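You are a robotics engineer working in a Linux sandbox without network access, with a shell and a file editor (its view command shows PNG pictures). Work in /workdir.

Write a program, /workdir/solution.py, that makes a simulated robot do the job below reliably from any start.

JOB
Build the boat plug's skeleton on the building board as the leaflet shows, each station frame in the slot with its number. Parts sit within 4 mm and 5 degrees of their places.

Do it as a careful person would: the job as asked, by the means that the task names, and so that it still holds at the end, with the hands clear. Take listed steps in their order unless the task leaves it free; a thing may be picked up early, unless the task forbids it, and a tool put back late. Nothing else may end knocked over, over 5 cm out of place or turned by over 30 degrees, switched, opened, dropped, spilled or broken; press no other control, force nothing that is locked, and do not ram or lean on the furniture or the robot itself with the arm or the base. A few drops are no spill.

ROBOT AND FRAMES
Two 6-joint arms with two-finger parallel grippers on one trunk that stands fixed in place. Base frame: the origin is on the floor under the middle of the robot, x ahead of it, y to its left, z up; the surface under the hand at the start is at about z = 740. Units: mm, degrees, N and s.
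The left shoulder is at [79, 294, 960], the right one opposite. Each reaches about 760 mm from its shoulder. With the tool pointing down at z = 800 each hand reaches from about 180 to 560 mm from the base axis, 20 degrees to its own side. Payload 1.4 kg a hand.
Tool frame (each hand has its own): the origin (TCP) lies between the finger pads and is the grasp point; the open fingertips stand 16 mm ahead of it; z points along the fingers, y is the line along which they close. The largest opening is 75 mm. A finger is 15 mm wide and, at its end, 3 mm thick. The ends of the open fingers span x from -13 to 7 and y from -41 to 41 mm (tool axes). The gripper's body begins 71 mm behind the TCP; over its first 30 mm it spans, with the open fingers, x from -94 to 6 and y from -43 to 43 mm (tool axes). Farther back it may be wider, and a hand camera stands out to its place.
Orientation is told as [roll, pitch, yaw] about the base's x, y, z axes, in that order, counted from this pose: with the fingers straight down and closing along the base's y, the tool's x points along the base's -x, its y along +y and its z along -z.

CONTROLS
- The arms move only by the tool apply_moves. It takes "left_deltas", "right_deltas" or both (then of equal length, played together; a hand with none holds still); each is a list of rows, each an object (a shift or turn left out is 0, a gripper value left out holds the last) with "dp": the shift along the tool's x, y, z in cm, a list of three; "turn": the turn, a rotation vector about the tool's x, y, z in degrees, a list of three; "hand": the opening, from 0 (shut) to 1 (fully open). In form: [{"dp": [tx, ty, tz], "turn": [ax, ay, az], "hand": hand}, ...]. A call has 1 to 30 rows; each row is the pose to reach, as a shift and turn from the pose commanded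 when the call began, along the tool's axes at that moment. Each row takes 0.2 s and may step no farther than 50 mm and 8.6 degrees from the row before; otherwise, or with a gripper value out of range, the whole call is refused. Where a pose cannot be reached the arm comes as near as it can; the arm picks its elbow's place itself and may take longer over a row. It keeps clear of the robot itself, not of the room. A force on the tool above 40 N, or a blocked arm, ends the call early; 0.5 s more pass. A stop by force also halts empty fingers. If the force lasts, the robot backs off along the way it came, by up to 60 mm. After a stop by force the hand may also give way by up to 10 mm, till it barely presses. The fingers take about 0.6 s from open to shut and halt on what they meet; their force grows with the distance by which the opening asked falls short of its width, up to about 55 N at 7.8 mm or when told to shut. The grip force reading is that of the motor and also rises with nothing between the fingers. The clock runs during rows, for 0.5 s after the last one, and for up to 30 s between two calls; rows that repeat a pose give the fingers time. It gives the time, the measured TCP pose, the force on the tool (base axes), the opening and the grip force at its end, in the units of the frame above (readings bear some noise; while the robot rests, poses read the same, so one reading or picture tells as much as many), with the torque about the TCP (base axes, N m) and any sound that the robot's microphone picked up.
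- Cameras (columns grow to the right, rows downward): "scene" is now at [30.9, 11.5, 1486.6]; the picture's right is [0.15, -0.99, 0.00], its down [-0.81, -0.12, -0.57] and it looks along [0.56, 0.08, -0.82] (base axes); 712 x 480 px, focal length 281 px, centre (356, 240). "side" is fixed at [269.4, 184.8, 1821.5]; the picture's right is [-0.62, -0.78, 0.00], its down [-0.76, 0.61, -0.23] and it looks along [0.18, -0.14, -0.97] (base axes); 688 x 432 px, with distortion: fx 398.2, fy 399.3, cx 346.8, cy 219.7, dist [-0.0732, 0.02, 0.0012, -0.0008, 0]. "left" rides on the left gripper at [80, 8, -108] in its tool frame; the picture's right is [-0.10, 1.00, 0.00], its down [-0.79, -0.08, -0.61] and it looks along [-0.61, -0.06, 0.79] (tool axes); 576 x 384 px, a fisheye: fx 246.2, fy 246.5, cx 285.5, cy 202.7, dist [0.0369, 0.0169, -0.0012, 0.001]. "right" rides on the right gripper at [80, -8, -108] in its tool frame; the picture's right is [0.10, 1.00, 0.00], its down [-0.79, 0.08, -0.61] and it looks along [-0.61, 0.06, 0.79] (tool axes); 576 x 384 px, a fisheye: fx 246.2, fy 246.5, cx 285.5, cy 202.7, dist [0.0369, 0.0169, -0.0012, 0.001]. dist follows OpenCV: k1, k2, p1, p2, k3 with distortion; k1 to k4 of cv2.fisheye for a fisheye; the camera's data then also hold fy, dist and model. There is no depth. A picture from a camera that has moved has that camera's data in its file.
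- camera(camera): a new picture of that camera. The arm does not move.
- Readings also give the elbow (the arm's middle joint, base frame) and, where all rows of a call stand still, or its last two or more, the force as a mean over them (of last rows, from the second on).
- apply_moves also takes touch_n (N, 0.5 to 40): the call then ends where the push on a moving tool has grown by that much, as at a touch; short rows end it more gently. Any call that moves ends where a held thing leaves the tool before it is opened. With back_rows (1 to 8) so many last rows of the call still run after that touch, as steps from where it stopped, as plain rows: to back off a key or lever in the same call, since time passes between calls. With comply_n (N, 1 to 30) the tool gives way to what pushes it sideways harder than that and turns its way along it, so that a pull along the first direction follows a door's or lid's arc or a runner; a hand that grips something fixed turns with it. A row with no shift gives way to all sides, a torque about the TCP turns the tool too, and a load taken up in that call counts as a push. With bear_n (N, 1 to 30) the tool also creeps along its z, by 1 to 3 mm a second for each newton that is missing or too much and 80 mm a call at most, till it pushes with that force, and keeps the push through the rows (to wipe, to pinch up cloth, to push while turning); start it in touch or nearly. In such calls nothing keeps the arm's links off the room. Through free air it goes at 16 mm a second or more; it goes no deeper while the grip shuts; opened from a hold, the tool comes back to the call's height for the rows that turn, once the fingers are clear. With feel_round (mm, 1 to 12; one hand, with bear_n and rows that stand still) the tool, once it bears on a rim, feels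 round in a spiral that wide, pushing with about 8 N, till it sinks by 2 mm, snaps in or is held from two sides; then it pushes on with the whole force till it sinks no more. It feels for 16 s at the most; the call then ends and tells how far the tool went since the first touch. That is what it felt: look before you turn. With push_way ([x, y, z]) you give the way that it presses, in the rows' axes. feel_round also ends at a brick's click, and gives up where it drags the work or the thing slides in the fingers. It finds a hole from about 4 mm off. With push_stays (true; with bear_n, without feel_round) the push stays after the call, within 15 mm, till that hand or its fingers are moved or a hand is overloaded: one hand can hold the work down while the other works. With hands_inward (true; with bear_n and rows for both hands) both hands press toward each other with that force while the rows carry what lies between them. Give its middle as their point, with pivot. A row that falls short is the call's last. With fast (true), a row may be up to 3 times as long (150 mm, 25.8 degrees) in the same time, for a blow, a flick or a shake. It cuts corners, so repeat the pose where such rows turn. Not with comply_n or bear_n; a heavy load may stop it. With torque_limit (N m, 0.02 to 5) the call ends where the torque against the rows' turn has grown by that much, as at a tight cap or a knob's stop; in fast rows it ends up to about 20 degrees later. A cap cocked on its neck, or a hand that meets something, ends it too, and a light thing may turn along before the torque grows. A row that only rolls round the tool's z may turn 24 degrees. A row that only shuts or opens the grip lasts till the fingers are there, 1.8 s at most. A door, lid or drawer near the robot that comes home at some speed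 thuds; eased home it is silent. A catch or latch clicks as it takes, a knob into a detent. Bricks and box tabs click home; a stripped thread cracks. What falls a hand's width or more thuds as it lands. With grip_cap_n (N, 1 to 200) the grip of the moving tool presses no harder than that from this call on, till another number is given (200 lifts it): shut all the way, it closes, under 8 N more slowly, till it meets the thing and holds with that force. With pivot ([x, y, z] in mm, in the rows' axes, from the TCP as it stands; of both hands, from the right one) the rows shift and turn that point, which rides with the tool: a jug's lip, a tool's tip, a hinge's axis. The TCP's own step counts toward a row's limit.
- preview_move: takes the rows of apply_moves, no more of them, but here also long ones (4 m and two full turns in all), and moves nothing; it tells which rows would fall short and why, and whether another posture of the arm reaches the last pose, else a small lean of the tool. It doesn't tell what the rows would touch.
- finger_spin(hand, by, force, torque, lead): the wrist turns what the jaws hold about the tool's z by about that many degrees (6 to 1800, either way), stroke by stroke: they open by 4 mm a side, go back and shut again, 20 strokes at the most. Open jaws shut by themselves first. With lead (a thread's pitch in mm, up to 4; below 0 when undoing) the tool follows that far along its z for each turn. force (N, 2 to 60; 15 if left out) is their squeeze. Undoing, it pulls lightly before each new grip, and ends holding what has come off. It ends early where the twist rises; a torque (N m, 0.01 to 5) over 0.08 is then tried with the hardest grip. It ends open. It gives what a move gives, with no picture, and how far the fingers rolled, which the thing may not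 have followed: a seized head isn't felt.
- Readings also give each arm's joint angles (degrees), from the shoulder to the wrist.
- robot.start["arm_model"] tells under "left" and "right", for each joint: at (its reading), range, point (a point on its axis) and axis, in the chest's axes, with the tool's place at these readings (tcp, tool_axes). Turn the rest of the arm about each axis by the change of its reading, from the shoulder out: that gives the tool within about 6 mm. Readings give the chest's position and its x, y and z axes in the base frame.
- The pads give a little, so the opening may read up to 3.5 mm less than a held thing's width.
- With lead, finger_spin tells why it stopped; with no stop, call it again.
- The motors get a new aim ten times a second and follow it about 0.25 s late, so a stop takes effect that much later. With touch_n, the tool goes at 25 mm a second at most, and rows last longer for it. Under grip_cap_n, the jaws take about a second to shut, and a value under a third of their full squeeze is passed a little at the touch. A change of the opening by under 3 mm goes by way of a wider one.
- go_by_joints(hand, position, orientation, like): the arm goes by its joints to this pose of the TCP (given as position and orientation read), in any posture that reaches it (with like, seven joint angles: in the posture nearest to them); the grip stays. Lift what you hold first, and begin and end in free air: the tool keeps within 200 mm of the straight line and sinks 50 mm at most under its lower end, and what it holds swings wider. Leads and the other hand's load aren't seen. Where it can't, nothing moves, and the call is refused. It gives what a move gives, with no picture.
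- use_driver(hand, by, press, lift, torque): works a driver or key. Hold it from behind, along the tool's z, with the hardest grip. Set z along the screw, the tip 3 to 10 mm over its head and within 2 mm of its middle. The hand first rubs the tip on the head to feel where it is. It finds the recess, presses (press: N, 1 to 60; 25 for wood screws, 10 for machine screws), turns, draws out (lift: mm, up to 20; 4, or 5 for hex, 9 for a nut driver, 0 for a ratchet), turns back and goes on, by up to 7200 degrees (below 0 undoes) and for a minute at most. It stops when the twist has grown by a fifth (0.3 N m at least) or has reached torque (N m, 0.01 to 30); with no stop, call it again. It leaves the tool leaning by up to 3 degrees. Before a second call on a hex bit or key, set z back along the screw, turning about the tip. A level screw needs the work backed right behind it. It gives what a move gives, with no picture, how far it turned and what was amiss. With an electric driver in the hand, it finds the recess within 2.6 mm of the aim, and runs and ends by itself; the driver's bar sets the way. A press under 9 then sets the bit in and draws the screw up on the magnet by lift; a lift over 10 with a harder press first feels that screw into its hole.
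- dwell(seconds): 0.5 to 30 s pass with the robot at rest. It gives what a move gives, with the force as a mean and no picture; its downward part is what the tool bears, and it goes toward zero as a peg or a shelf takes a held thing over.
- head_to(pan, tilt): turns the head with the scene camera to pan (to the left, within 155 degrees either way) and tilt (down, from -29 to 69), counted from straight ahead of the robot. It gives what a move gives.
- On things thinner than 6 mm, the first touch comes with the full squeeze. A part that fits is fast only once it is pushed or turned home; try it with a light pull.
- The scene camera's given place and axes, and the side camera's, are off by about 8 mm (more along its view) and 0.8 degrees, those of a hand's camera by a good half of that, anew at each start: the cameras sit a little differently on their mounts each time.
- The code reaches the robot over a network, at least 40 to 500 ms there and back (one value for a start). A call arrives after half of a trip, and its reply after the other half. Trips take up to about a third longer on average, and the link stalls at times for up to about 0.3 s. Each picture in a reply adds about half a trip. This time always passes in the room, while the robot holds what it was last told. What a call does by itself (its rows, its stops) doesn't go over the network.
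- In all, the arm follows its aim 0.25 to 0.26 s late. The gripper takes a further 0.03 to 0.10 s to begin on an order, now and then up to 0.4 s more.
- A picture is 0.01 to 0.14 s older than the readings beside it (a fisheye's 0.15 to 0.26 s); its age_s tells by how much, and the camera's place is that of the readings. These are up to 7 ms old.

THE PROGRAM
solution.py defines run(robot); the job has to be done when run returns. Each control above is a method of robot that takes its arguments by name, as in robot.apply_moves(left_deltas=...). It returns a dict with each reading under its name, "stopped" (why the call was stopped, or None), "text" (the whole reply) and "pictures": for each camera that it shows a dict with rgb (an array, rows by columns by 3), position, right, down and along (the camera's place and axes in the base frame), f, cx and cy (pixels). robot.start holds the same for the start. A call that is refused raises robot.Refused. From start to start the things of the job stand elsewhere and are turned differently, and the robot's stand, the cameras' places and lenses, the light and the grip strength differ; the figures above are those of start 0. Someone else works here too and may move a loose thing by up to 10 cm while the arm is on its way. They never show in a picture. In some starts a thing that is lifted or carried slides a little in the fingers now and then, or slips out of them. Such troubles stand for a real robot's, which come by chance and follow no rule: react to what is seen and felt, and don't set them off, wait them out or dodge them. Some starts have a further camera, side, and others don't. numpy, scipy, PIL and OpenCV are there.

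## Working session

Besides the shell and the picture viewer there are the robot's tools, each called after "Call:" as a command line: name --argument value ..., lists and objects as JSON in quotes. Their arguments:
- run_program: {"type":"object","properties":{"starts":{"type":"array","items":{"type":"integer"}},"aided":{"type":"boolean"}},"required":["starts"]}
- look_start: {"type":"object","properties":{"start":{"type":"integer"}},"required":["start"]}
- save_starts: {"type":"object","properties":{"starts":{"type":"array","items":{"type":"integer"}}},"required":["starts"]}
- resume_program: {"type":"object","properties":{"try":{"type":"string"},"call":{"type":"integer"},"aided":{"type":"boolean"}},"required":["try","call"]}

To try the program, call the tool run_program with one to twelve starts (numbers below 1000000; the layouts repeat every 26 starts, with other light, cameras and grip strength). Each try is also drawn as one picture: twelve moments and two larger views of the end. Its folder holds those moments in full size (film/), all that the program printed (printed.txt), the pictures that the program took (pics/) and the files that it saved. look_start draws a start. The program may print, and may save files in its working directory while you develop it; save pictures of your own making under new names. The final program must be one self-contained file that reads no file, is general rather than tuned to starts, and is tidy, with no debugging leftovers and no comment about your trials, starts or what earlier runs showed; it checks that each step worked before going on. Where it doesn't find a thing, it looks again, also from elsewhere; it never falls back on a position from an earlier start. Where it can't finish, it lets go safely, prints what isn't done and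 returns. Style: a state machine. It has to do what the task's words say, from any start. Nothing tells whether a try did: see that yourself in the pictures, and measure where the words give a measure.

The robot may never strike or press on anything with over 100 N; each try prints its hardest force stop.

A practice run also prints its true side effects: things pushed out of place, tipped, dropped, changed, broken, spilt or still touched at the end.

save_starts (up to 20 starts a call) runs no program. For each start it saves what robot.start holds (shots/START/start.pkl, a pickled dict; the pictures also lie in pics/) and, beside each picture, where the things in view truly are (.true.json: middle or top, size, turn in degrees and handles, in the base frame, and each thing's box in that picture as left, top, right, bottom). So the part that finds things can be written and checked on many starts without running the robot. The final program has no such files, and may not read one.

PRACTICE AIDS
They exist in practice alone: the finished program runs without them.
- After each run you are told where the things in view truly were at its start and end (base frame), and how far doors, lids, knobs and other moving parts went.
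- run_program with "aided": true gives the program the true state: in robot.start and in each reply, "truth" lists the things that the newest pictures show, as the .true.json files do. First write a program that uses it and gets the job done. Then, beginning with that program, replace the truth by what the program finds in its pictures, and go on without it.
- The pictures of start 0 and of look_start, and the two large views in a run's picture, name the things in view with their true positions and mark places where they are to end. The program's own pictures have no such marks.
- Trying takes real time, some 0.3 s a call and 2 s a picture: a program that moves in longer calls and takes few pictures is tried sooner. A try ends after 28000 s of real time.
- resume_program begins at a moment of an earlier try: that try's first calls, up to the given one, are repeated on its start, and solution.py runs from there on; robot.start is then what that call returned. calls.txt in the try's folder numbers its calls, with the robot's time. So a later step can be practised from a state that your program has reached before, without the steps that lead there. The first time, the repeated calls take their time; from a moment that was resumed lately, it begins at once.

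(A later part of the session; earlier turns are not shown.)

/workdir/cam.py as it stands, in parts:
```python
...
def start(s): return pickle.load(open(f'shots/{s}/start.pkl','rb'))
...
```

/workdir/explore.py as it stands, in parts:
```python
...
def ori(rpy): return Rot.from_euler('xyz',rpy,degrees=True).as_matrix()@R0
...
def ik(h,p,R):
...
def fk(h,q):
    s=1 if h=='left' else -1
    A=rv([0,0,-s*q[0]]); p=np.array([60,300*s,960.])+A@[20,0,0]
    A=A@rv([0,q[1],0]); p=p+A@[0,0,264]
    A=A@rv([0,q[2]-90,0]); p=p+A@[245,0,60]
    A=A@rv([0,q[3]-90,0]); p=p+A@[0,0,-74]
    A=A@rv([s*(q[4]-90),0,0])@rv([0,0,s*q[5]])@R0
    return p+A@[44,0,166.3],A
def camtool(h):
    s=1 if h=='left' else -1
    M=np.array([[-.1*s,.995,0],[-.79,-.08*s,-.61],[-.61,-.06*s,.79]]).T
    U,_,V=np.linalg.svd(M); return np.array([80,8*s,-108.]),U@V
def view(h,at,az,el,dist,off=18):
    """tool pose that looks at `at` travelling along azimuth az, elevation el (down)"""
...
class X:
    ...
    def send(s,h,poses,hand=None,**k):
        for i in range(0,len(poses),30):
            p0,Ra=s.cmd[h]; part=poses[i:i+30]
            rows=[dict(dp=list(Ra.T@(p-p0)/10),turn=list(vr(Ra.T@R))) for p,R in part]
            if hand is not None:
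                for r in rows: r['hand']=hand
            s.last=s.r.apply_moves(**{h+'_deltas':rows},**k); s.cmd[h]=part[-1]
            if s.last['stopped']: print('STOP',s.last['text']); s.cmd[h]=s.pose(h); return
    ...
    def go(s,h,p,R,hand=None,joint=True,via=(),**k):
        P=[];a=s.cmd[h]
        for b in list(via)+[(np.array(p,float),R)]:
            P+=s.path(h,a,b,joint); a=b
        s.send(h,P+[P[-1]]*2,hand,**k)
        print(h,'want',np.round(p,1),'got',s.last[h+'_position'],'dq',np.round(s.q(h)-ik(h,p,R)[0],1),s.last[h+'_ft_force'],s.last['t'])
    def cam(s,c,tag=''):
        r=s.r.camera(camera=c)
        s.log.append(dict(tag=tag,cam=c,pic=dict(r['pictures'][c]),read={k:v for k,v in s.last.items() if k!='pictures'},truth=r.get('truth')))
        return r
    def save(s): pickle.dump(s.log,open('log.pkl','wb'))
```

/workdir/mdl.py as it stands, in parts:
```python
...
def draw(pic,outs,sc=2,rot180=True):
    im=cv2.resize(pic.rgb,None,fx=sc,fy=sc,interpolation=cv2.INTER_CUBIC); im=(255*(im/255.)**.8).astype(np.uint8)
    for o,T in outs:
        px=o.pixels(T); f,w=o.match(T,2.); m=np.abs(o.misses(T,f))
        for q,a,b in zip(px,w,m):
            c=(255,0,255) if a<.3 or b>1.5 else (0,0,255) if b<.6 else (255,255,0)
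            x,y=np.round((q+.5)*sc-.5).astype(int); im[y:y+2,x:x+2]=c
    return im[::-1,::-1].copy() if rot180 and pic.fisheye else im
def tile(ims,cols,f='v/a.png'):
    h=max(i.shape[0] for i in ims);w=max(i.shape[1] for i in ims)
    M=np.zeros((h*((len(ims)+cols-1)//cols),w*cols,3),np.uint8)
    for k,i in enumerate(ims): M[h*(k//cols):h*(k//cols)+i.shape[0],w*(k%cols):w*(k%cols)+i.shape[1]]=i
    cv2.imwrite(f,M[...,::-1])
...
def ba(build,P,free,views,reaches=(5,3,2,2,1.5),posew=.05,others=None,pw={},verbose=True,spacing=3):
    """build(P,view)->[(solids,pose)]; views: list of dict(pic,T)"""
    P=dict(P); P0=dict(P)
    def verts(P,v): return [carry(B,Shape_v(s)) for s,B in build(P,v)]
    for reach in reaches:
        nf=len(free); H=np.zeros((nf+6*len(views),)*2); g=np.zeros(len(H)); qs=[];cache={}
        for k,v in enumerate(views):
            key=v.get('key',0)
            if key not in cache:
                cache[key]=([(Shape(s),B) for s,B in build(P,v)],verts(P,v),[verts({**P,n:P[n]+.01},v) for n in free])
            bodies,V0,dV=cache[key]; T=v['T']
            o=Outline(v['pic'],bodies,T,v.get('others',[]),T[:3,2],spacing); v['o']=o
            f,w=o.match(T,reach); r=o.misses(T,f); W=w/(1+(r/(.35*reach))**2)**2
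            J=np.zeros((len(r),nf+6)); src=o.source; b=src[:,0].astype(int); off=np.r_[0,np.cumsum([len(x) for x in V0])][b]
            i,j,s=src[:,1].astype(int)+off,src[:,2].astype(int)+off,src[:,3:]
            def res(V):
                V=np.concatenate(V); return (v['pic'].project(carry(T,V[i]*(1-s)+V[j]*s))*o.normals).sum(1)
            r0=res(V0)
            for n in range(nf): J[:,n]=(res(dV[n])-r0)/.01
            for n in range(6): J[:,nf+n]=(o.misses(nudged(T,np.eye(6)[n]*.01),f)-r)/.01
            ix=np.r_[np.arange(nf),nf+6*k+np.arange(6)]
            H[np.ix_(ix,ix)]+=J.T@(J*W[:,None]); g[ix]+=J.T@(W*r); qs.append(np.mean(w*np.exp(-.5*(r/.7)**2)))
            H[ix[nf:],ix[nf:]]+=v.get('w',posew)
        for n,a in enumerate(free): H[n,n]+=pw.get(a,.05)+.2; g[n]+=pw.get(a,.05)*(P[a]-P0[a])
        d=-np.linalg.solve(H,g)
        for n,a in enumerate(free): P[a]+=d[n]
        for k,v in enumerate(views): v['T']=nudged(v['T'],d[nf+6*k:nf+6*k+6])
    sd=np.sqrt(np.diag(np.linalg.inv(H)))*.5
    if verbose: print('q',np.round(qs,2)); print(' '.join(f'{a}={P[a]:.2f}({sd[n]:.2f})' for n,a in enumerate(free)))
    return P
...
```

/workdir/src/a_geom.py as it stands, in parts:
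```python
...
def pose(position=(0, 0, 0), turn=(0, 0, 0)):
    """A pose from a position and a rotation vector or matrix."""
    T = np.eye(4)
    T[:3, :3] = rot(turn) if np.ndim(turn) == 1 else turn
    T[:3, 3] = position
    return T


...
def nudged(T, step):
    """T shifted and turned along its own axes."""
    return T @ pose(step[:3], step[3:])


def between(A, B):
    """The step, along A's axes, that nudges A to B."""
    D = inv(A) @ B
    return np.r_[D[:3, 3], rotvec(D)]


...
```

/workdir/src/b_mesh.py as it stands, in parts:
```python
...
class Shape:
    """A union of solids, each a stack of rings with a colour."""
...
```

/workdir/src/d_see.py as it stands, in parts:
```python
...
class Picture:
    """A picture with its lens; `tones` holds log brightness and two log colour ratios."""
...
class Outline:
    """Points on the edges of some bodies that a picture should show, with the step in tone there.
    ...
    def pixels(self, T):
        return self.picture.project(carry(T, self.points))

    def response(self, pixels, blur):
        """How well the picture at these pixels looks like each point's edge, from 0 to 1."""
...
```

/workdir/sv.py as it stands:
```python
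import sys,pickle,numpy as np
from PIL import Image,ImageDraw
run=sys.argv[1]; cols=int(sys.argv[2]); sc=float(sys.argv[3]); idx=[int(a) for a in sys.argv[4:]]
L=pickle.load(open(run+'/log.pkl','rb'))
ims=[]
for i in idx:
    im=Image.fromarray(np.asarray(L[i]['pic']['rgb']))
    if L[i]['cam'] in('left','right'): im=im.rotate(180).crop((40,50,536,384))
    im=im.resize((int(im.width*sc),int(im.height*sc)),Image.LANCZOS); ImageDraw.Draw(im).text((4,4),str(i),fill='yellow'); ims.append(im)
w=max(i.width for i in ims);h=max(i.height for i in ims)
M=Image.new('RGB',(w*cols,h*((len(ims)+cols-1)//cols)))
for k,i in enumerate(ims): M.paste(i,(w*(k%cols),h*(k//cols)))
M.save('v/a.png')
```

```bash
cd /workdir; cat > t3.py <<'E'
from mdl import *
from scipy.optimize import least_squares
D=pickle.load(open('calib13.pkl','rb'))
def gravity(h,q):
    q=np.radians(q); a=q[1]; b=a+q[2]-np.pi/2; c=b+q[3]-np.pi/2
    return np.array([np.sin(a),np.cos(b-.24),np.sin(c)])
def grav_tau(h,q):
    # torque per joint from point masses
    def U(q):
        p,R=ex.fk(h,q); r=np.radians(q); z1=264*np.cos(r[1]); z2=z1+252*np.cos(r[1]+r[2]-.24)
        return 1.5*z1+1.0*z2+1.0*(p+R@[-44,0,-120])[2]
    return np.array([(U(q+e*.01)-U(q))/np.radians(.01) for e in np.eye(6)])/100
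for h in ('left','right'):
    E=[d for d in D if d['h']==h]; M=pose(*ex.camtool(h))
    for d in E:
        d['qr']=ex.ik(h,d['read'][:3,3],d['read'][:3,:3])[0]; d['qc']=ex.ik(h,*d['cmd'])[0]
    Mm=np.mean([between(d['read']@M,d['told']) for d in E],0); M=nudged(M,Mm)
    dd=np.array([between(d['read']@M,d['told']) for d in E]); print(h,'told-read sd',dd.std(0))
    for d in E:
        t=d['told']@inv(M); d['qt']=ex.ik(h,t[:3,3],t[:3,:3])[0]
    for src in ('q','qr','qt'):
      for mode in (0,1,2):
        def res(x):
            out=[]
            for d in E:
                q=d[src]; dq=x[:6].copy()
                if mode>=1: dq+=x[18:24]*grav_tau(h,q)
                if mode>=2: dq+=x[24:30]*(d['qc']-q)
                T=nudged(pose(x[12:15],x[15:18])@pose(*ex.fk(h,q+dq))@M,x[6:12])
                out.append(between(T,d['true'])*[1,1,1,4,4,4])
            return np.r_[np.ravel(out),x[:6]*.1,x[6:9]*.1,x[9:12]*.5,x[12:15]*.1,x[15:18]*20,x[18:]*.3]
        r=least_squares(res,np.zeros(30),loss='soft_l1',max_nfev=15); e=r.fun[:len(E)*6].reshape(-1,6)/[1,1,1,4,4,4]
        print(src,mode,'rms',e.std(0),'b',r.x[:6],'mount',r.x[6:12],'w',r.x[12:15],'g',r.x[18:24] if mode else '',r.x[24:] if mode>1 else '')
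E
time python3 t3.py
```

```text
left told-read sd [0.98 0.75 0.77 0.04 0.05 0.05]
q 0 rms [0.88 1.08 0.59 0.21 0.16 0.15] b [-0.06  0.15  0.89  0.41  0.17 -0.79] mount [ 0.44 -2.91 -8.99 -0.14  0.04  0.  ] w [ 5.84  0.51 -4.68] g  
q 1 rms [0.79 1.   0.48 0.2  0.15 0.14] b [-0.08 -0.67 -1.6   0.75  0.23 -0.8 ] mount [ 0.48 -3.1  -8.67 -0.2   0.03 -0.01] w [ 6.63 -0.71 -6.61] g [-0.   -0.05 -0.48 -0.2  -0.83  0.  ] 
q 2 rms [0.77 0.9  0.49 0.19 0.15 0.12] b [-0.07 -0.49 -1.41  0.59  0.24 -0.79] mount [ 0.48 -3.13 -8.64 -0.2   0.02 -0.02] w [ 6.52 -0.7  -5.8 ] g [ 0.   -0.04 -0.46 -0.12 -0.74  0.  ] [ 0.08 -0.2  -0.27 -0.17 -0.02 -0.13]
qr 0 rms [0.84 1.03 0.62 0.21 0.17 0.14] b [-0.06  0.18  0.87  0.4   0.18 -0.78] mount [ 0.39 -2.85 -9.05 -0.11  0.03 -0.  ] w [ 5.76  0.41 -4.6 ] g  
qr 1 rms [0.75 0.96 0.5  0.2  0.15 0.13] b [-0.07 -0.6  -1.42  0.69  0.23 -0.8 ] mount [ 0.45 -3.01 -8.74 -0.17  0.02 -0.02] w [ 6.54 -0.64 -6.24] g [-0.   -0.05 -0.45 -0.15 -0.81  0.  ] 
qr 2 rms [0.73 0.9  0.5  0.2  0.15 0.12] b [-0.06 -0.46 -1.35  0.57  0.25 -0.78] mount [ 0.45 -3.03 -8.78 -0.16  0.01 -0.03] w [ 6.4  -0.64 -5.6 ] g [-0.   -0.04 -0.45 -0.08 -0.72 -0.  ] [-0.06 -0.18 -0.22 -0.11 -0.02 -0.12]
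qt 0 rms [0.88 1.04 0.58 0.21 0.17 0.15] b [-0.1   0.17  0.85  0.41  0.16 -0.86] mount [ 0.9  -3.69 -9.45 -0.11  0.05 -0.04] w [ 6.21 -1.34 -4.03] g  
qt 1 rms [0.78 0.95 0.47 0.2  0.16 0.13] b [-0.12 -0.62 -1.66  0.71  0.22 -0.89] mount [ 0.95 -3.89 -9.09 -0.18  0.04 -0.06] w [ 6.96 -2.48 -5.73] g [ 0.   -0.05 -0.49 -0.2  -0.83  0.  ] 
qt 2 rms [0.75 0.89 0.46 0.17 0.16 0.11] b [-0.12 -0.29 -1.32  0.42  0.23 -0.9 ] mount [ 1.14 -4.14 -9.27 -0.15  0.04 -0.07] w [ 6.74 -3.03 -4.15] g [ 0.   -0.02 -0.45 -0.09 -0.5  -0.  ] [-0.24 -0.14 -0.32 -0.22 -0.11 -0.18]
right told-read sd [0.31 0.25 0.29 0.05 0.07 0.04]
q 0 rms [0.71 0.64 0.66 0.21 0.18 0.15] b [ 0.23  0.59  0.5  -0.27  1.05 -4.5 ] mount [-2.19 -2.95  1.16  0.23  0.06  0.41] w [ 1.33  0.98 -1.49] g  
q 1 rms [0.62 0.7  0.67 0.19 0.15 0.13] b [ 0.17  0.7  -1.02 -0.12  1.01 -4.68] mount [-2.38 -3.45  1.55  0.18 -0.02  0.55] w [ 1.58  1.54 -1.52] g [-0.    0.   -0.26 -0.05 -0.71  0.  ] 
q 2 rms [0.77 0.64 0.99 0.2  0.14 0.13] b [ 0.14  0.64 -0.14 -0.88  1.08 -4.41] mount [-2.   -1.39  0.27  0.25  0.19  0.12] w [ 0.28  0.13 -0.56] g [ 0.    0.   -0.22  0.12 -0.2  -0.  ] [ 0.29 -0.19 -0.1   0.04 -0.24 -0.07]
qr 0 rms [0.66 0.71 0.57 0.22 0.17 0.15] b [ 0.21  0.38  0.48  0.03  1.09 -4.31] mount [-2.64 -2.55  0.75  0.25  0.18  0.23] w [ 2.7   3.23 -3.83] g  
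qr 1 rms [0.6  0.69 0.58 0.2  0.13 0.13] b [ 0.18  0.44 -1.13 -0.11  1.08 -4.51] mount [-2.26 -3.06  1.57  0.18  0.08  0.39] w [ 2.8   3.35 -2.25] g [ 0.   -0.   -0.32 -0.14 -0.97  0.  ] 
qr 2 rms [0.62 0.64 0.51 0.2  0.11 0.12] b [ 0.16 -0.38 -0.79  0.24  1.16 -4.37] mount [-2.61 -2.56  1.05  0.18  0.21  0.24] w [ 3.3   5.17 -5.46] g [ 0.   -0.04 -0.25 -0.3  -0.8  -0.  ] [-0.06 -0.19 -0.13 -0.01 -0.24 -0.08]
qt 0 rms [0.68 0.7  0.54 0.21 0.2  0.16] b [ 0.23  0.4   0.46  0.06  1.09 -4.3 ] mount [-2.84 -1.92  0.27  0.24  0.17  0.24] w [ 2.75  3.27 -4.7 ] g  
qt 1 rms [0.61 0.7  0.54 0.19 0.15 0.14] b [ 0.2   0.48 -1.24 -0.14  1.08 -4.56] mount [-2.34 -2.53  1.18  0.17  0.04  0.44] w [ 2.68  3.33 -2.7 ] g [-0.   -0.   -0.34 -0.15 -0.99  0.  ] 
qt 2 rms [0.63 0.67 0.55 0.2  0.12 0.12] b [ 0.2   0.41 -1.26 -0.14  1.14 -4.56] mount [-2.35 -2.44  1.04  0.16  0.05  0.45] w [ 2.68  3.4  -2.91] g [ 0.   -0.01 -0.34 -0.14 -0.69 -0.  ] [-0.06 -0.1  -0.08 -0.05 -0.32 -0.2 ]
real	1m58.861s
user	1m58.874s
sys	0m0.036s
```

```bash
cd /workdir
cat explore.py > solution.py; cat >> solution.py <<'E'
def run(robot):
    x=X(robot); rng=np.random.default_rng(1); F=[]
    for h,s in (('left',1),('right',-1)):
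        p,R=np.array([480,120.*s,860]),ori([0,-25,0]); x.go(h,p,R); q=ik(h,p,R)[0]
        for a in list(np.arange(0,2.01,.25))+list(np.arange(1.75,-2.01,-.25))+list(np.arange(-1.75,2.01,.25)):
            x.send(h,[fk(h,q+a*np.array([1,-1,1,1,1,1]))]); F.append((h,a,ik(h,*x.pose(h))[0]-q,x.last[h+'_ft_force']))
        x.go(h,[300,300*s,950],ori([0,0,0]))
    pickle.dump(F,open('fr.pkl','wb'))
    if robot.start['left_position'][0]<300: return
    for h,s in (('left',1),('right',-1)):
        p,R=np.array([400,200.*s,900]),ori([0,5,-20*s]); x.go(h,p,R)
        for w in (0,.16,.4,.7,1):
            x.send(h,[(p,R)]*4,hand=w); x.cam(h,'finger'); print(w,x.last[h+'_width'],x.last[h+'_gripper_force'])
        x.go(h,[300,300*s,950],ori([0,0,0]))
    x.go('right',[330,-90,1000],ori([0,0,0]))
    p,R,m,roll=view('left',[350,-90,1060],-85,20,290,off=12); print(m); x.go('left',p,R); x.cam('left','side')
    x.go('right',[330,-70,1000],ori([0,0,80])); x.cam('left','front')
    x.go('right',[380,-140,1000],ori([0,0,-70])); x.cam('left','back')
    x.go('right',[300,-300,950],ori([0,0,0]))
    for v in [('left',[427,100,760],0,40,180),('left',[427,20,760],-20,40,180),('left',[369,80,750],0,75,200),('left',[369,0,750],-10,80,220),('left',[441,438,761],60,45,180),('left',[441,438,761],-60,40,180),('left',[371,304,773],75,40,190),('left',[371,304,773],-75,40,190),
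              ('right',[427,-80,760],0,40,180),('right',[369,-80,750],0,75,200),('right',[279,-297,773],90,45,190),('right',[279,-297,773],-80,45,190),('right',[279,-297,773],20,80,200),('right',[279,-297,773],115,35,190),('right',[366,-382,767],40,40,180)]:
        h=v[0]
        if h=='right' and x.cmd['left'][0][0]!=300: x.go('left',[300,350,950],ori([0,0,0]),via=[(x.cmd['left'][0]+[0,0,70],x.cmd['left'][1])])
        p,R,m,roll=view(*v); a=x.cmd[h]
        via=[(np.array([max(q[0]-15,330),q[1],max(q[2],895)]),Q) for q,Q in (a,(p,R))]
        via=[w for w in via if ik(h,*w)[1]>0]
        x.go(h,p,R,via=via)
        if np.linalg.norm(x.pose(h)[0]-p)>15: print(x.last['text'][:400]); x.cmd[h]=x.pose(h)
        x.cam(h,v)
    x.save()
E
```

```text
(no output)
```

Call:
run_program --starts '[0,9]'

```text
start 0: the program ran to its end; ended at 206 s after 149 calls; force stops 0; side effects: none; picture: runs/008_start0/film.png
truly, at the start (base frame, mm): first station frame middle [540.0, -345.0, 782.0], turned -90.0 degrees; second station frame middle [540.0, 295.0, 786.0], turned -90.0 degrees; third station frame middle [540.0, -395.0, 789.0], turned -90.0 degrees; fourth station frame middle [540.0, 395.0, 789.0], turned -90.0 degrees; fifth station frame middle [540.0, -295.0, 788.0], turned -90.0 degrees; sixth station frame middle [540.0, 345.0, 784.0], turned -90.0 degrees; stern block middle [371.0, 304.0, 773.0], turned 173.0 degrees; bow block middle [279.0, -297.0, 773.0], turned -154.0 degrees; curved stringer middle [369.0, 0.0, 747.0], turned -90.0 degrees; curved stringer middle [305.0, -2.0, 747.0], turned -91.0 degrees; keel fin middle [366.0, -382.0, 767.0], turned -58.0 degrees; rudder middle [441.0, 438.0, 761.0], turned -173.0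 degrees; keel batten middle [427.0, 29.0, 760.0], turned 93.0 degrees
truly, at the end (base frame, mm): first station frame middle [540.0, -345.0, 782.0], turned -90.0 degrees; second station frame middle [540.0, 295.0, 786.0], turned -90.0 degrees; third station frame middle [540.0, -395.0, 789.0], turned -90.0 degrees; fourth station frame middle [540.0, 395.0, 789.0], turned -90.0 degrees; fifth station frame middle [540.0, -295.0, 788.0], turned -90.0 degrees; sixth station frame middle [540.0, 345.0, 784.0], turned -90.0 degrees; stern block middle [371.0, 304.0, 773.0], turned 173.0 degrees; bow block middle [279.0, -297.0, 773.0], turned -154.0 degrees; curved stringer middle [369.0, 0.0, 747.0], turned -90.0 degrees; curved stringer middle [305.0, -2.0, 747.0], turned -91.0 degrees; keel fin middle [366.0, -382.0, 767.0], turned -58.0 degrees; rudder middle [441.0, 438.0, 761.0], turned -173.0 degrees; keel batten middle [427.0, 29.0, 760.0], turned 93.0 degrees
.2, -2.5, -1.6] 125.0
right want [ 380 -140 1000] got [354.9, -159.2, 999.4] dq [-1.5 -8.8 11.2 -1.9  0.  12.7] [1.2, 1.0, 0.1] 130.3
right want [ 300 -300  950] got [237.3, -293.1, 950.0] dq [ -1.1 -13.9  12.9   1.3   0.3  14.6] [1.9, 1.4, 0.0] 133.6
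left want [413.  100.  823.1] got [411.2, 99.6, 825.0] dq [ 0.1 -0.2 -0.5  1.2 -0.5 -0.5] [-0.7, -1.0, 1.7] 137.7
left want [413.9  24.7 823.1] got [411.5, 27.4, 824.8] dq [ 0.  -0.5  0.2  0.9  0.4  0.7] [-1.0, 1.0, -0.4] 140.6
left want [388.6  80.  829. ] got [387.7, 82.4, 831.6] dq [ 0.  -0.7  0.6  0.1  0.4 -0.3] [0.1, -0.6, 0.4] 144.0
left want [391.6   9.6 846.3] got [391.2, 11.8, 848.9] dq [-0.  -0.3 -0.1  0.6  0.6 -0.3] [-1.5, -0.4, 0.0] 146.8
left want [436.8 430.7 825.1] got [436.7, 429.4, 827.9] dq [-0.2 -0.4 -0.3  0.8 -0.9 -0.1] [0.3, -0.1, 0.8] 151.4
left want [434.  450.1 824.1] got [432.0, 451.3, 825.1] dq [-0.  -0.  -0.2  0.6  0.5  0.4] [0.8, 0.0, 0.9] 157.1
left want [365.5 283.1 842.5] got [363.6, 281.2, 843.2] dq [ 0.1  0.  -0.3  0.7 -0.7 -0.5] [-0.8, -0.3, 1.0] 163.3
left want [365.4 324.9 842.5] got [362.9, 326.9, 844.2] dq [-0.2 -0.6  0.1  0.4  0.7  0.7] [-0.8, -0.2, 1.4] 169.8
left want [300 350 950] got [301.7, 349.3, 948.8] dq [-0.   0.4 -0.1 -0.2 -0.5 -0.7] [-0.7, 1.1, -0.9] 173.7
right want [413.  -80.  823.1] got [401.3, -108.9, 824.6] dq [-1.4 -2.9  3.3  4.2  5.  13.2] [0.2, 0.9, 0.7] 176.6
t: 176.6
left_position: [301.8, 349.4, 949.0]
left_orientation: [-0.5, -0.1, -0.7]
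left_ft_force: [-0.4, -0.2, -0.9]
left_mean force: [-0.3, 0.15, -0.63]
left_moment: [0.0, -0.02, -0.03]
left_width: 75.1
left_gripper_force: 0.0
left_joint angles: [-10.0, 4.4, 0.0, 107.1, 68.5, 89.5, -10.7]
left_elbow: [98.8, 307.0, 1223.2]
right_position: [401.3, -108.9, 824.6]
right_orientation: [3.5, -29.7, -21.
right want [388.6 -80.  829. ] got [392.0, -80.8, 828.6] dq [ 0.  -0.  -0.1 -0.3  0.9  0.7] [-1.5, 0.7, 2.0] 179.9
right want [ 279.  -312.5  844.1] got [279.6, -313.9, 843.0] dq [ 0.4  0.3 -0.1 -0.5  0.8  1.4] [1.5, -0.3, 0.2] 184.8
right want [ 276.4 -281.8  844.1] got [275.2, -280.6, 842.5] dq [ 0.2  0.3  0.2 -0.2 -0.2  0. ] [1.8, -0.3, -0.1] 191.7
right want [ 303.8 -287.9  850. ] got [304.2, -288.9, 848.5] dq [ 0.1  0.3  0.  -0.3  0.8  1.1] [1.8, 0.0, 0.8] 196.8
right want [ 303.4 -317.6  838.4] got [303.8, -318.5, 838.4] dq [ 0.1 -0.3  0.  -0.4  0.4  0.9] [-0.9, 0.6, 0.8] 201.4
right want [ 355.3 -390.9  830.1] got [354.9, -392.3, 830.2] dq [-0.  -0.3  0.4 -0.5  0.5 -0.2] [-0.4, 0.6, -0.1] 205.5

start 9: the program ran to its end; ended at 81 s after 86 calls; force stops 0; side effects: none; picture: runs/008_start9/film.png
truly, at the start (base frame, mm): first station frame middle [540.0, -345.0, 782.0], turned -90.0 degrees; second station frame middle [540.0, 295.0, 786.0], turned -90.0 degrees; third station frame middle [540.0, -395.0, 789.0], turned -90.0 degrees; fourth station frame middle [540.0, 395.0, 789.0], turned -90.0 degrees; fifth station frame middle [540.0, -295.0, 788.0], turned -90.0 degrees; sixth station frame middle [540.0, 345.0, 784.0], turned -90.0 degrees; stern block middle [364.0, 447.0, 773.0], turned -117.0 degrees; bow block middle [295.0, -337.0, 773.0], turned -157.0 degrees; curved stringer middle [369.0,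 0.0, 747.0], turned -90.0 degrees; curved stringer middle [322.0, 0.0, 747.0], turned -90.0 degrees; keel fin middle [424.0, -306.0, 767.0], turned -70.0 degrees; rudder middle [442.0, 352.0, 761.0], turned -163.0 degrees; keel batten middle [429.0, -62.0, 760.0], turned -94.0 degrees
truly, at the end (base frame, mm): first station frame middle [540.0, -345.0, 782.0], turned -90.0 degrees; second station frame middle [540.0, 295.0, 786.0], turned -90.0 degrees; third station frame middle [540.0, -395.0, 789.0], turned -90.0 degrees; fourth station frame middle [540.0, 395.0, 789.0], turned -90.0 degrees; fifth station frame middle [540.0, -295.0, 788.0], turned -90.0 degrees; sixth station frame middle [540.0, 345.0, 784.0], turned -90.0 degrees; stern block middle [364.0, 447.0, 773.0], turned -117.0 degrees; bow block middle [295.0, -337.0, 773.0], turned -157.0 degrees; curved stringer middle [369.0, 0.0, 747.0], turned -90.0 degrees; curved stringer middle [322.0, 0.0, 747.0], turned -90.0 degrees; keel fin middle [424.0, -306.0, 767.0], turned -70.0 degrees; rudder middle [442.0, 352.0, 761.0], turned -163.0 degrees; keel batten middle [429.0, -62.0, 760.0], turned -94.0 degrees
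left want [480. 120. 860.] got [476.3, 119.5, 862.0] dq [ 0.1 -0.7  0.7  0.2 -0.4  0.5] [-0.4, -0.5, 1.0] 2.2
left want [300 300 950] got [301.1, 300.8, 949.4] dq [ 0.   0.1  0.1 -0.3  0.5  0.5] [-0.3, -0.4, -0.2] 39.9
right want [ 480. -120.  860.] got [475.8, -118.9, 858.7] dq [ 0.2 -0.1  0.4  0.4 -0.4 -0.2] [-2.0, -1.3, -0.4] 43.2
right want [ 300 -300  950] got [301.5, -301.6, 947.5] dq [-0.1  0.2  0.3 -0.8  0.4  0.3] [-0.5, 0.7, 0.0] 80.7
```

```bash
cd /workdir; python3 - <<'E'
import pickle,numpy as np
np.set_printoptions(precision=2,suppress=True,linewidth=220)
for r in ('008_start0','008_start9'):
    F=pickle.load(open(f'runs/{r}/fr.pkl','rb'))
    for h in ('left','right'):
        a=np.array([f[1] for f in F if f[0]==h]);q=np.array([f[2] for f in F if f[0]==h])*[1,-1,1,1,1,1]
        e=q-a[:,None]; dn=e[16:25];up=e[32:]
        print(r,h,'deadband',(dn.mean(0)-up.mean(0))/2,'bias',(dn.mean(0)+up.mean(0))/2,'sd',(dn.std(0)+up.std(0))/2)
print(a[6:]);print(q[6:].T)
E
grep -E '^[0-9]' runs/008_start0/printed.txt | head -10; python3 sv.py runs/008_start0 3 1.2 0 1 3 10 11 12
```

```text
008_start0 left deadband [0.07 0.23 0.03 0.65 0.6  0.62] bias [ 0.06 -0.04  0.06 -0.08  0.02 -0.  ] sd [0.05 0.11 0.22 0.21 0.11 0.1 ]
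008_start0 right deadband [0.1  0.24 0.05 0.55 0.59 0.63] bias [ 0.05  0.05  0.26 -0.21  0.08 -0.03] sd [0.05 0.11 0.2  0.16 0.11 0.1 ]
008_start9 left deadband [0.17 0.24 0.1  0.58 0.71 0.63] bias [-0.   -0.03  0.14 -0.09 -0.02  0.03] sd [0.06 0.1  0.19 0.2  0.11 0.12]
008_start9 right deadband [0.08 0.18 0.01 0.62 0.52 0.54] bias [ 0.01 -0.01  0.05  0.08 -0.08  0.02] sd [0.06 0.08 0.15 0.16 0.12 0.13]
[ 1.5   1.75  2.    1.75  1.5   1.25  1.    0.75  0.5   0.25  0.   -0.25 -0.5  -0.75 -1.   -1.25 -1.5  -1.75 -2.   -1.75 -1.5  -1.25 -1.   -0.75 -0.5  -0.25  0.    0.25  0.5   0.75  1.    1.25  1.5   1.75  2.  ]
[[ 1.4   1.73  1.9   1.76  1.67  1.34  1.08  0.78  0.57  0.25  0.09 -0.16 -0.42 -0.74 -0.92 -1.18 -1.38 -1.65 -1.89 -1.76 -1.57 -1.22 -1.05 -0.71 -0.44 -0.38 -0.01  0.19  0.32  0.68  0.84  1.13  1.36  1.81  2.08]
 [ 1.03  1.31  1.82  1.76  1.62  1.57  1.13  0.9   0.57  0.55  0.22 -0.09 -0.28 -0.64 -0.86 -1.13 -1.42 -1.48 -1.82 -1.83 -1.68 -1.43 -1.31 -1.09 -0.91 -0.56 -0.28 -0.05  0.31  0.59  0.65  1.13  1.42  1.52  1.94]
 [ 1.2   1.48  2.07  2.04  1.34  1.48  0.89  0.66  0.3   0.33 -0.03 -0.43 -0.25 -0.7  -0.99 -1.19 -1.43 -1.37 -2.08 -2.   -1.37 -1.11 -1.15 -0.9  -0.79 -0.33 -0.03  0.17  0.61  0.91  0.89  1.48  1.74  1.56  2.05]
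 [ 1.23  1.35  1.42  1.4   1.53  1.41  1.34  1.43  1.41  0.92  0.77  0.68  0.03 -0.1  -0.18 -0.47 -0.88 -1.33 -1.22 -1.22 -1.35 -1.32 -1.26 -1.27 -0.79 -0.67 -0.67 -0.14 -0.01  0.02  0.64  0.68  0.66  1.46  1.52]
 [ 0.91  1.17  1.25  1.27  1.29  1.2   1.21  0.91  0.83  0.59  0.43  0.28 -0.13 -0.37 -0.5  -0.76 -1.11 -1.4  -1.52 -1.58 -1.51 -1.39 -1.38 -1.06 -0.83 -0.78 -0.49 -0.33 -0.36  0.25  0.26  0.57  0.7   1.39  1.61]
 [ 1.07  1.31  1.39  1.45  1.47  1.37  1.37  1.29  1.09  0.81  0.72  0.46 -0.19 -0.24 -0.43 -0.53 -1.13 -1.16 -1.42 -1.46 -1.41 -1.36 -1.23 -1.01 -0.79 -0.69 -0.53 -0.36 -0.21  0.4   0.55  0.66  0.87  1.29  1.65]]
0 0.0 36.0
0.16 11.8 0.0
0.4 30.0 0.2
0.7 52.2 0.0
1 75.1 0.1
0 0.0 42.3
0.16 11.8 0.1
0.4 30.0 0.2
0.7 52.2 0.0
1 75.1 0.1
```

View /workdir/v/a.png

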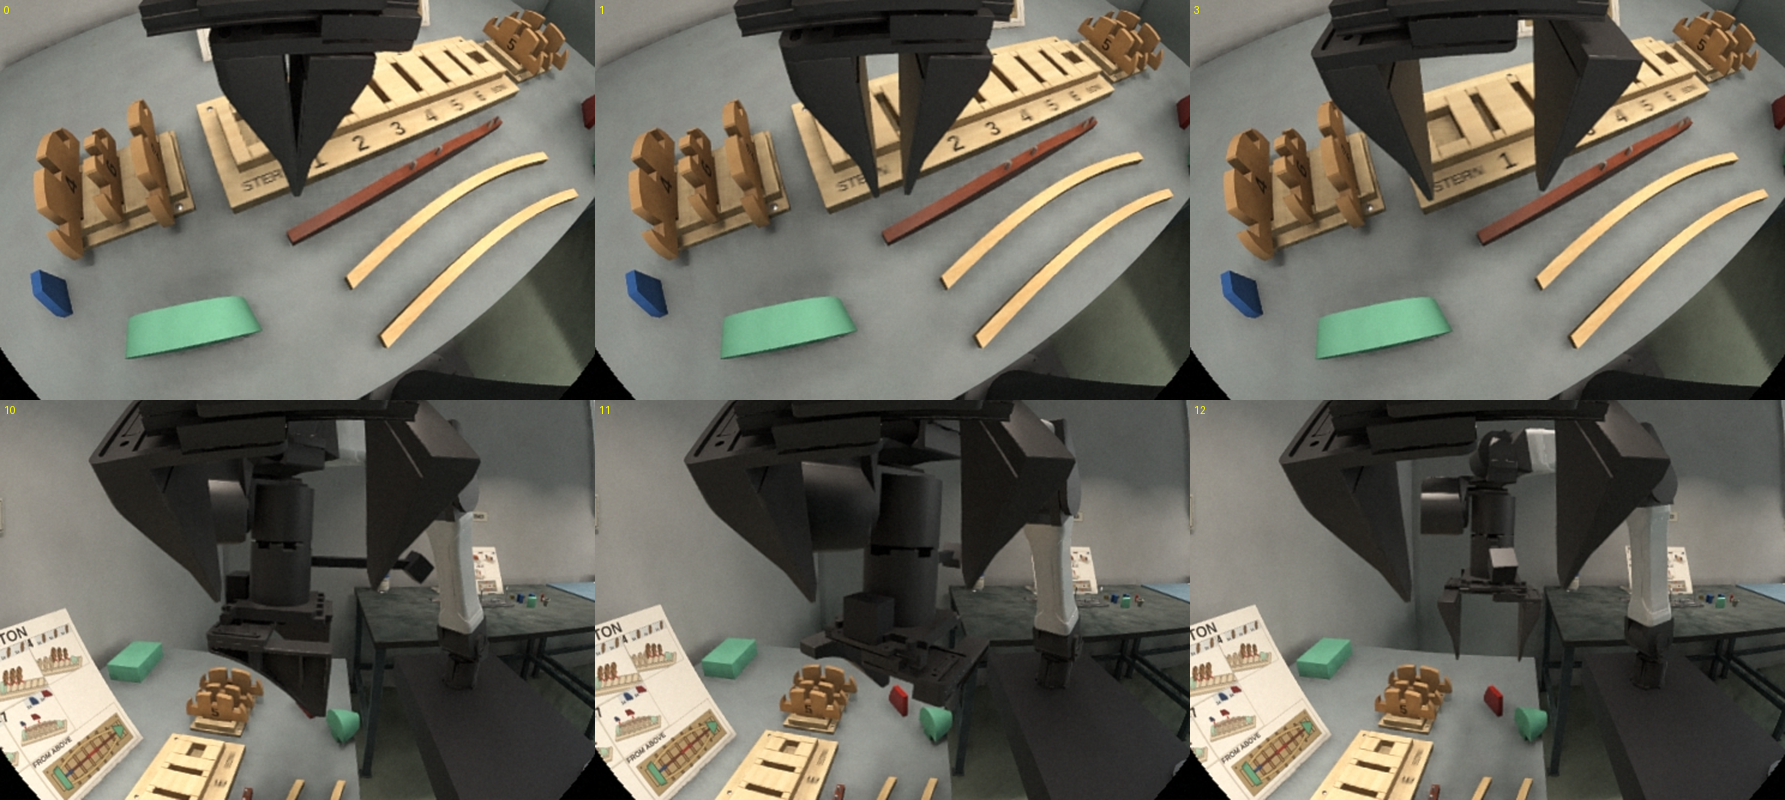

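```bash
cd /workdir; python3 - <<'E'
s=open('mdl.py').read()
s=s.replace("            H[ix[nf:],ix[nf:]]+=v.get('w',posew)\n","""            H[ix[nf:],ix[nf:]]+=v.get('w',posew)
            if 'T0' in v:
                ww=(1.0/np.array(v['sd']))**2; H[ix[nf:],ix[nf:]]+=ww; g[ix[nf:]]+=ww*between(v['T0'],T)
""")
s=s.replace("bodies,T,v.get('others',[]),T[:3,2],spacing)","bodies,T,v.get('others',[]),T[:3,2]*v.get('up',1),spacing)")
s+='''
def mount(h): return pose(*ex.camtool(h))
'''
open('mdl.py','w').write(s)
E
cat > t4.py <<'E'
from mdl import *
L=pickle.load(open('runs/008_start0/log.pkl','rb'))
def fingers(p,w):
    S=[]
    for s in (1,-1):
        rings=[]
        for k in range(4):
            z,xf,xr,yi,yo=(p[f'{n}{k}'] for n in ('z','xf','xr','yi','yo'))
            rings.append([(xf,s*(w/2+yi),z),(xf,s*(w/2+yo),z),(xr,s*(w/2+p[f'yr{k}']),z),(xr,s*(w/2+yi),z)])
        S.append((rings,'black'))
    return S
P={}
for k,r in enumerate([(16,6,-9,0,3,2.5),(0,6,-18,.5,9,5),(-25,6,-45,1.5,19,9),(-53,6,-90,3,30,20)]):
    P.update({f'{n}{k}':v for n,v in zip(('z','xf','xr','yi','yo','yr'),r)})
V=[]
for i in (1,2,3,4,6,7,8,9):
    h=L[i]['cam'];w=L[i]['read'][h+'_width']; V.append(dict(pic=Picture(L[i]['pic']),T=inv(mount(h)),h=h,key=w,up=-1))
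for s in range(26):
    d=pickle.load(open(f'shots/{s}/start.pkl','rb'))
    for h in ('left','right'): V.append(dict(pic=Picture(d['pictures'][h]),T=inv(mount(h)),h=h,key=75.,up=-1))
for v in V:
    v['T0']=v['T'];v['sd']=[4,4,4,.45,.45,.45]
    o=Outline(v['pic'],[(Shape(fingers(P,v['key'])),np.eye(4))],v['T'],[],-v['T'][:3,2])
    best=[]
    for dz in (-8,-4,0,4,8):
      for dx in range(-9,10,2):
        Ts=[pose((dx,dy,dz))@v['T'] for dy in range(-9,10,2)]
        sc=o.response(np.stack([o.pixels(T) for T in Ts],1),1.8).mean(0); best.append((sc.max(),Ts[sc.argmax()]))
    v['T']=max(best,key=lambda b:b[0])[1]
free=[k for k in P if k[0]!='z' and not k.startswith('xf')]+['z3']
P=ba(lambda P,v:[(fingers(P,v['key']),np.eye(4))],P,free,V,reaches=(8,6,6,4,4,3,3,2,2,2))
E=np.array([between(v['T0'],v['T']) for v in V]); print(E[:10]); print(E[8:].mean(0),E[8:].std(0))
pickle.dump((P,[v['T'] for v in V]),open('Pfing.pkl','wb'))
tile([draw(V[i]['pic'],[(V[i]['o'],V[i]['T'])],2)[100:480,230:930] for i in (0,3,5,7,12,15)],2)
E
python3 t4.py
```

```text
q [0.39 0.41 0.42 0.42 0.42 0.45 0.47 0.45 0.42 0.44 0.4  0.43 0.44 0.43 0.42 0.41 0.39 0.41 0.31 0.24 0.45 0.44 0.41 0.24 0.38 0.45 0.41 0.42 0.39 0.41 0.45 0.46 0.4  0.44 0.41 0.43 0.24 0.44 0.33
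 0.27 0.4  0.43 0.43 0.45 0.42 0.41 0.43 0.45 0.28 0.45 0.44 0.46 0.39 0.44 0.27 0.33 0.4  0.29 0.43 0.34]
xr0=-2.00(0.13) yi0=-0.56(0.04) yo0=5.40(0.06) yr0=2.50(1.00) xr1=-19.41(0.27) yi1=0.37(0.06) yo1=7.12(0.06) yr1=5.00(1.00) xr2=-46.08(0.29) yi2=2.93(0.07) yo2=16.99(0.06) yr2=9.00(1.00) xr3=-89.19(0.22) yi3=2.21(0.05) yo3=30.13(0.07) yr3=18.59(0.09) z3=-56.86(0.09)
[[-0.28  2.17 -3.25 -0.15  0.43 -0.55]
 [-1.17  2.33 -1.29 -0.32 -0.32  0.1 ]
 [-0.56  2.46 -1.53 -0.31 -0.16  0.25]
 [ 0.03  2.51 -2.13 -0.23 -0.43  0.23]
 [-4.28  1.68  3.85 -0.05  0.44  0.71]
 [-3.    1.    1.4   0.35 -0.42 -0.08]
 [-2.51  0.95  0.98  0.12 -0.46 -0.17]
 [-2.03  0.93  0.93  0.08 -0.35 -0.01]
 [ 0.09  2.52 -2.07 -0.18 -0.36  0.26]
 [-1.78  0.89  0.64 -0.   -0.1  -0.14]]
[-1.26  0.43 -3.23  0.04  0.   -0.02] [4.01 2.95 3.58 0.3  0.31 0.26]
```

View /workdir/v/a.png

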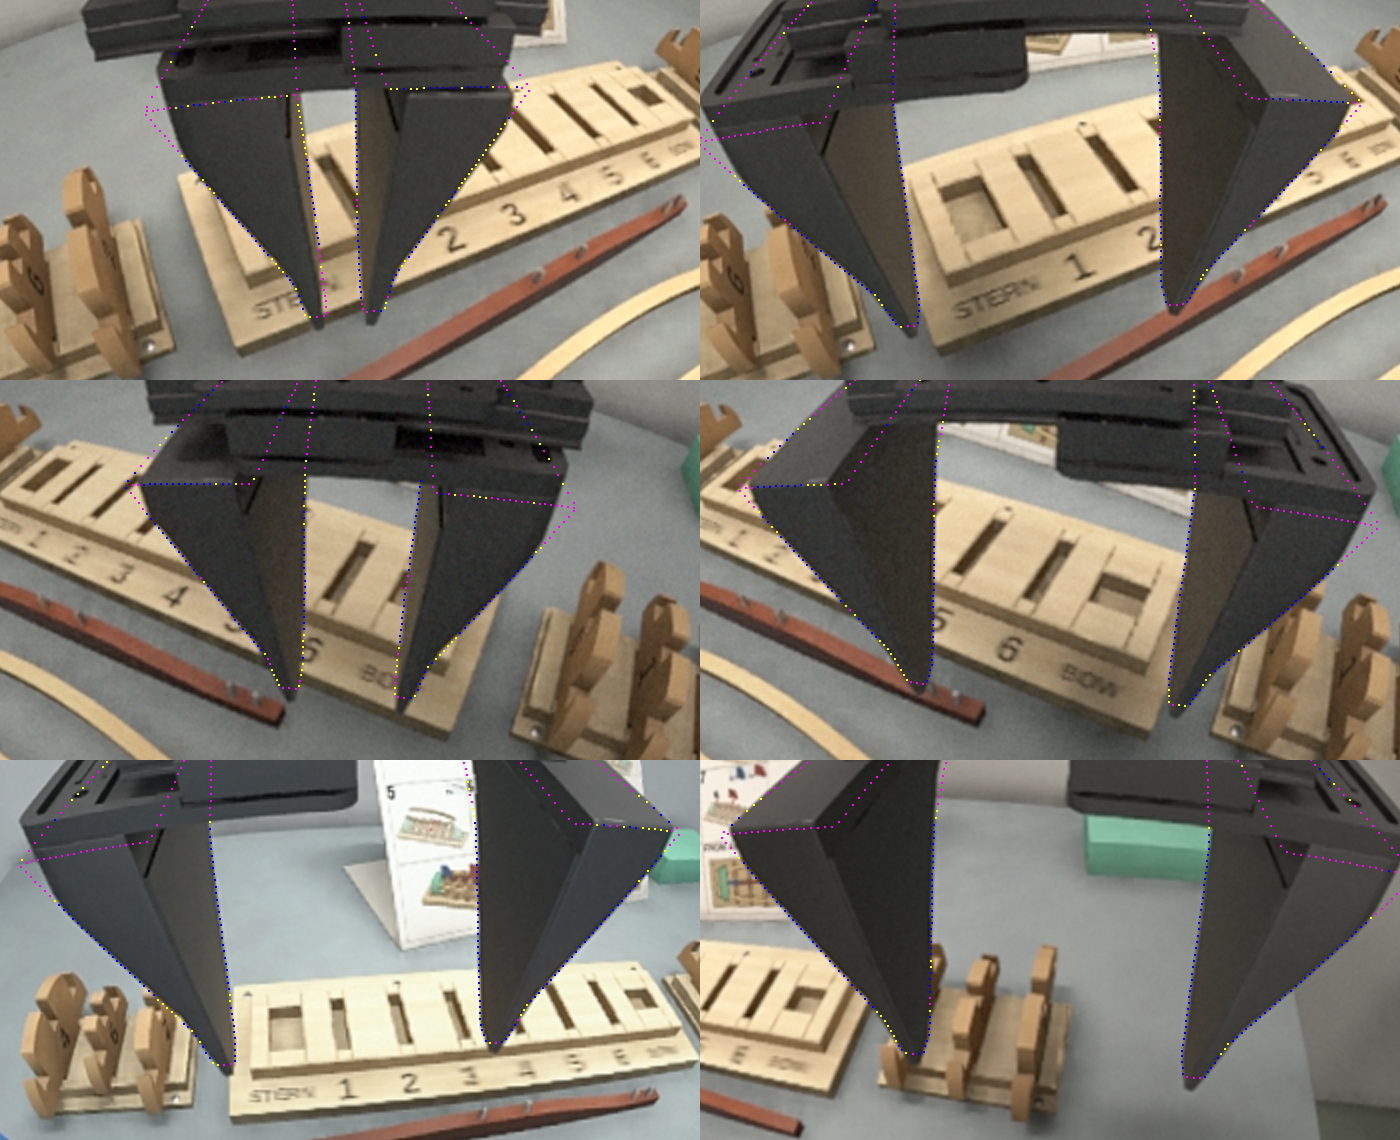

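```bash
cd /workdir; cat > t4.py <<'E'
from mdl import *
L=pickle.load(open('runs/008_start0/log.pkl','rb'))
def fingers(p,key):
    w,hs=key; S=[]
    for s in (1,-1):
        rings=[]; a='a' if s*hs>0 else 'b'
        for k in range(5):
            z,xf,xr,yi=(p[f'{n}{k}'] for n in ('z','xf','xr','yi')); yo=p[f'yo{k}']+(p[f'd{k}'] if a=='a' and k>2 else 0)
            rings.append([(xf,s*(w/2+yi),z),(xf,s*(w/2+yo),z),(xr,s*(w/2+yi+.6*(yo-yi)),z),(xr,s*(w/2+yi),z)])
        S.append((rings,'black'))
    return S
P={}
for k,r in enumerate([(16,6,-8,0,2.5,0),(2,6,-18,0.3,6.5,0),(-15,6,-33,1,12.5,0),(-42,6,-70,2,24,0),(-58,6,-90,2,28,0)]):
    P.update({f'{n}{k}':v for n,v in zip(('z','xf','xr','yi','yo','d'),r)})
_,T0=pickle.load(open('Pfing.pkl','rb'))
V=[]
for i in (1,2,3,4,6,7,8,9):
    h=L[i]['cam'];w=L[i]['read'][h+'_width']; V.append(dict(pic=Picture(L[i]['pic']),T=inv(mount(h)),h=h,key=(w,1 if h=='left' else -1),up=0))
for s in range(26):
    d=pickle.load(open(f'shots/{s}/start.pkl','rb'))
    for h in ('left','right'): V.append(dict(pic=Picture(d['pictures'][h]),T=inv(mount(h)),h=h,key=(75.,1 if h=='left' else -1),up=0))
for v,T in zip(V,T0):
    v['T0']=v['T'];v['sd']=[4,4,4,.45,.45,.45]
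    o=Outline(v['pic'],[(Shape(fingers(P,v['key'])),np.eye(4))],v['T'],[],np.zeros(3))
    best=[]
    for dz in (-12,-8,-4,0,4,8,12):
      for dx in np.arange(-10,10.1,1.5):
        Ts=[pose((dx,dy,dz))@v['T'] for dy in np.arange(-10,10.1,1.5)]
        sc=o.response(np.stack([o.pixels(T) for T in Ts],1),1.8).mean(0); best.append((sc.max(),Ts[sc.argmax()]))
    v['T']=max(best,key=lambda b:b[0])[1]
free=[k for k in P if k[0] not in 'zd' and k not in('xf0','xf1','xf2','xf3','xf4','yi0')]+['d3','d4','z1','z3']
for it in range(3):
    P=ba(lambda P,v:[(fingers(P,v['key']),np.eye(4))],P,free,V,reaches=(6,4,4,3,2,2),verbose=it==2)
    E=np.array([between(v['T0'],v['T']) for v in V]); print(E[8:].mean(0),E[8:].std(0))
print(E[:10])
pickle.dump((P,[v['T'] for v in V]),open('Pfing2.pkl','wb'))
tile([draw(V[i]['pic'],[(V[i]['o'],V[i]['T'])],2)[170:480,230:930] for i in (0,3,5,7,12,15)],2)
E
python3 t4.py
```

```text
[-1.19  0.45 -3.82  0.05  0.07 -0.03] [4.37 2.96 4.97 0.32 0.25 0.17]
[-1.13  0.46 -3.76  0.05  0.07 -0.03] [4.36 2.99 4.82 0.32 0.23 0.17]
q [0.53 0.52 0.54 0.57 0.47 0.52 0.6  0.58 0.58 0.56 0.53 0.62 0.6  0.6  0.58 0.59 0.54 0.55 0.58 0.53 0.59 0.61 0.33 0.58 0.55 0.6  0.36 0.53 0.51 0.58 0.59 0.38 0.52 0.59 0.53 0.6  0.24 0.57 0.58
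 0.38 0.52 0.6  0.57 0.35 0.6  0.56 0.57 0.61 0.31 0.58 0.59 0.54 0.52 0.58 0.58 0.6  0.52 0.58 0.53 0.62]
xr0=-5.32(0.12) yo0=4.89(0.06) xr1=-26.27(0.32) yi1=1.10(0.06) yo1=8.69(0.06) xr2=-35.95(0.26) yi2=2.07(0.06) yo2=12.61(0.06) xr3=-59.60(0.33) yi3=2.86(0.08) yo3=25.40(0.07) xr4=-95.74(0.24) yi4=6.31(0.10) yo4=28.38(0.07) d3=-0.35(0.04) d4=-3.05(0.04) z1=-5.45(0.18) z3=-45.11(0.08)
[-1.02  0.5  -3.45  0.03  0.04 -0.01] [4.35 3.   4.74 0.32 0.26 0.18]
[[-2.51  2.03  1.13 -0.11 -0.09 -0.43]
 [-1.39  2.25  0.14 -0.17  0.08  0.07]
 [-0.52  2.39 -1.15 -0.16 -0.27  0.16]
 [ 0.26  2.24 -2.02 -0.37 -0.29 -0.2 ]
 [-3.52  1.5   2.56  0.11 -0.03  0.78]
 [-2.95  1.21  2.57  0.07  0.23  0.1 ]
 [-2.41  1.27  2.38 -0.1   0.29  0.16]
 [-1.75  1.06  2.08 -0.12  0.51 -0.01]
 [ 0.28  2.24 -2.08 -0.3  -0.29 -0.2 ]
 [-1.69  1.07  1.87 -0.08  0.4   0.07]]
```

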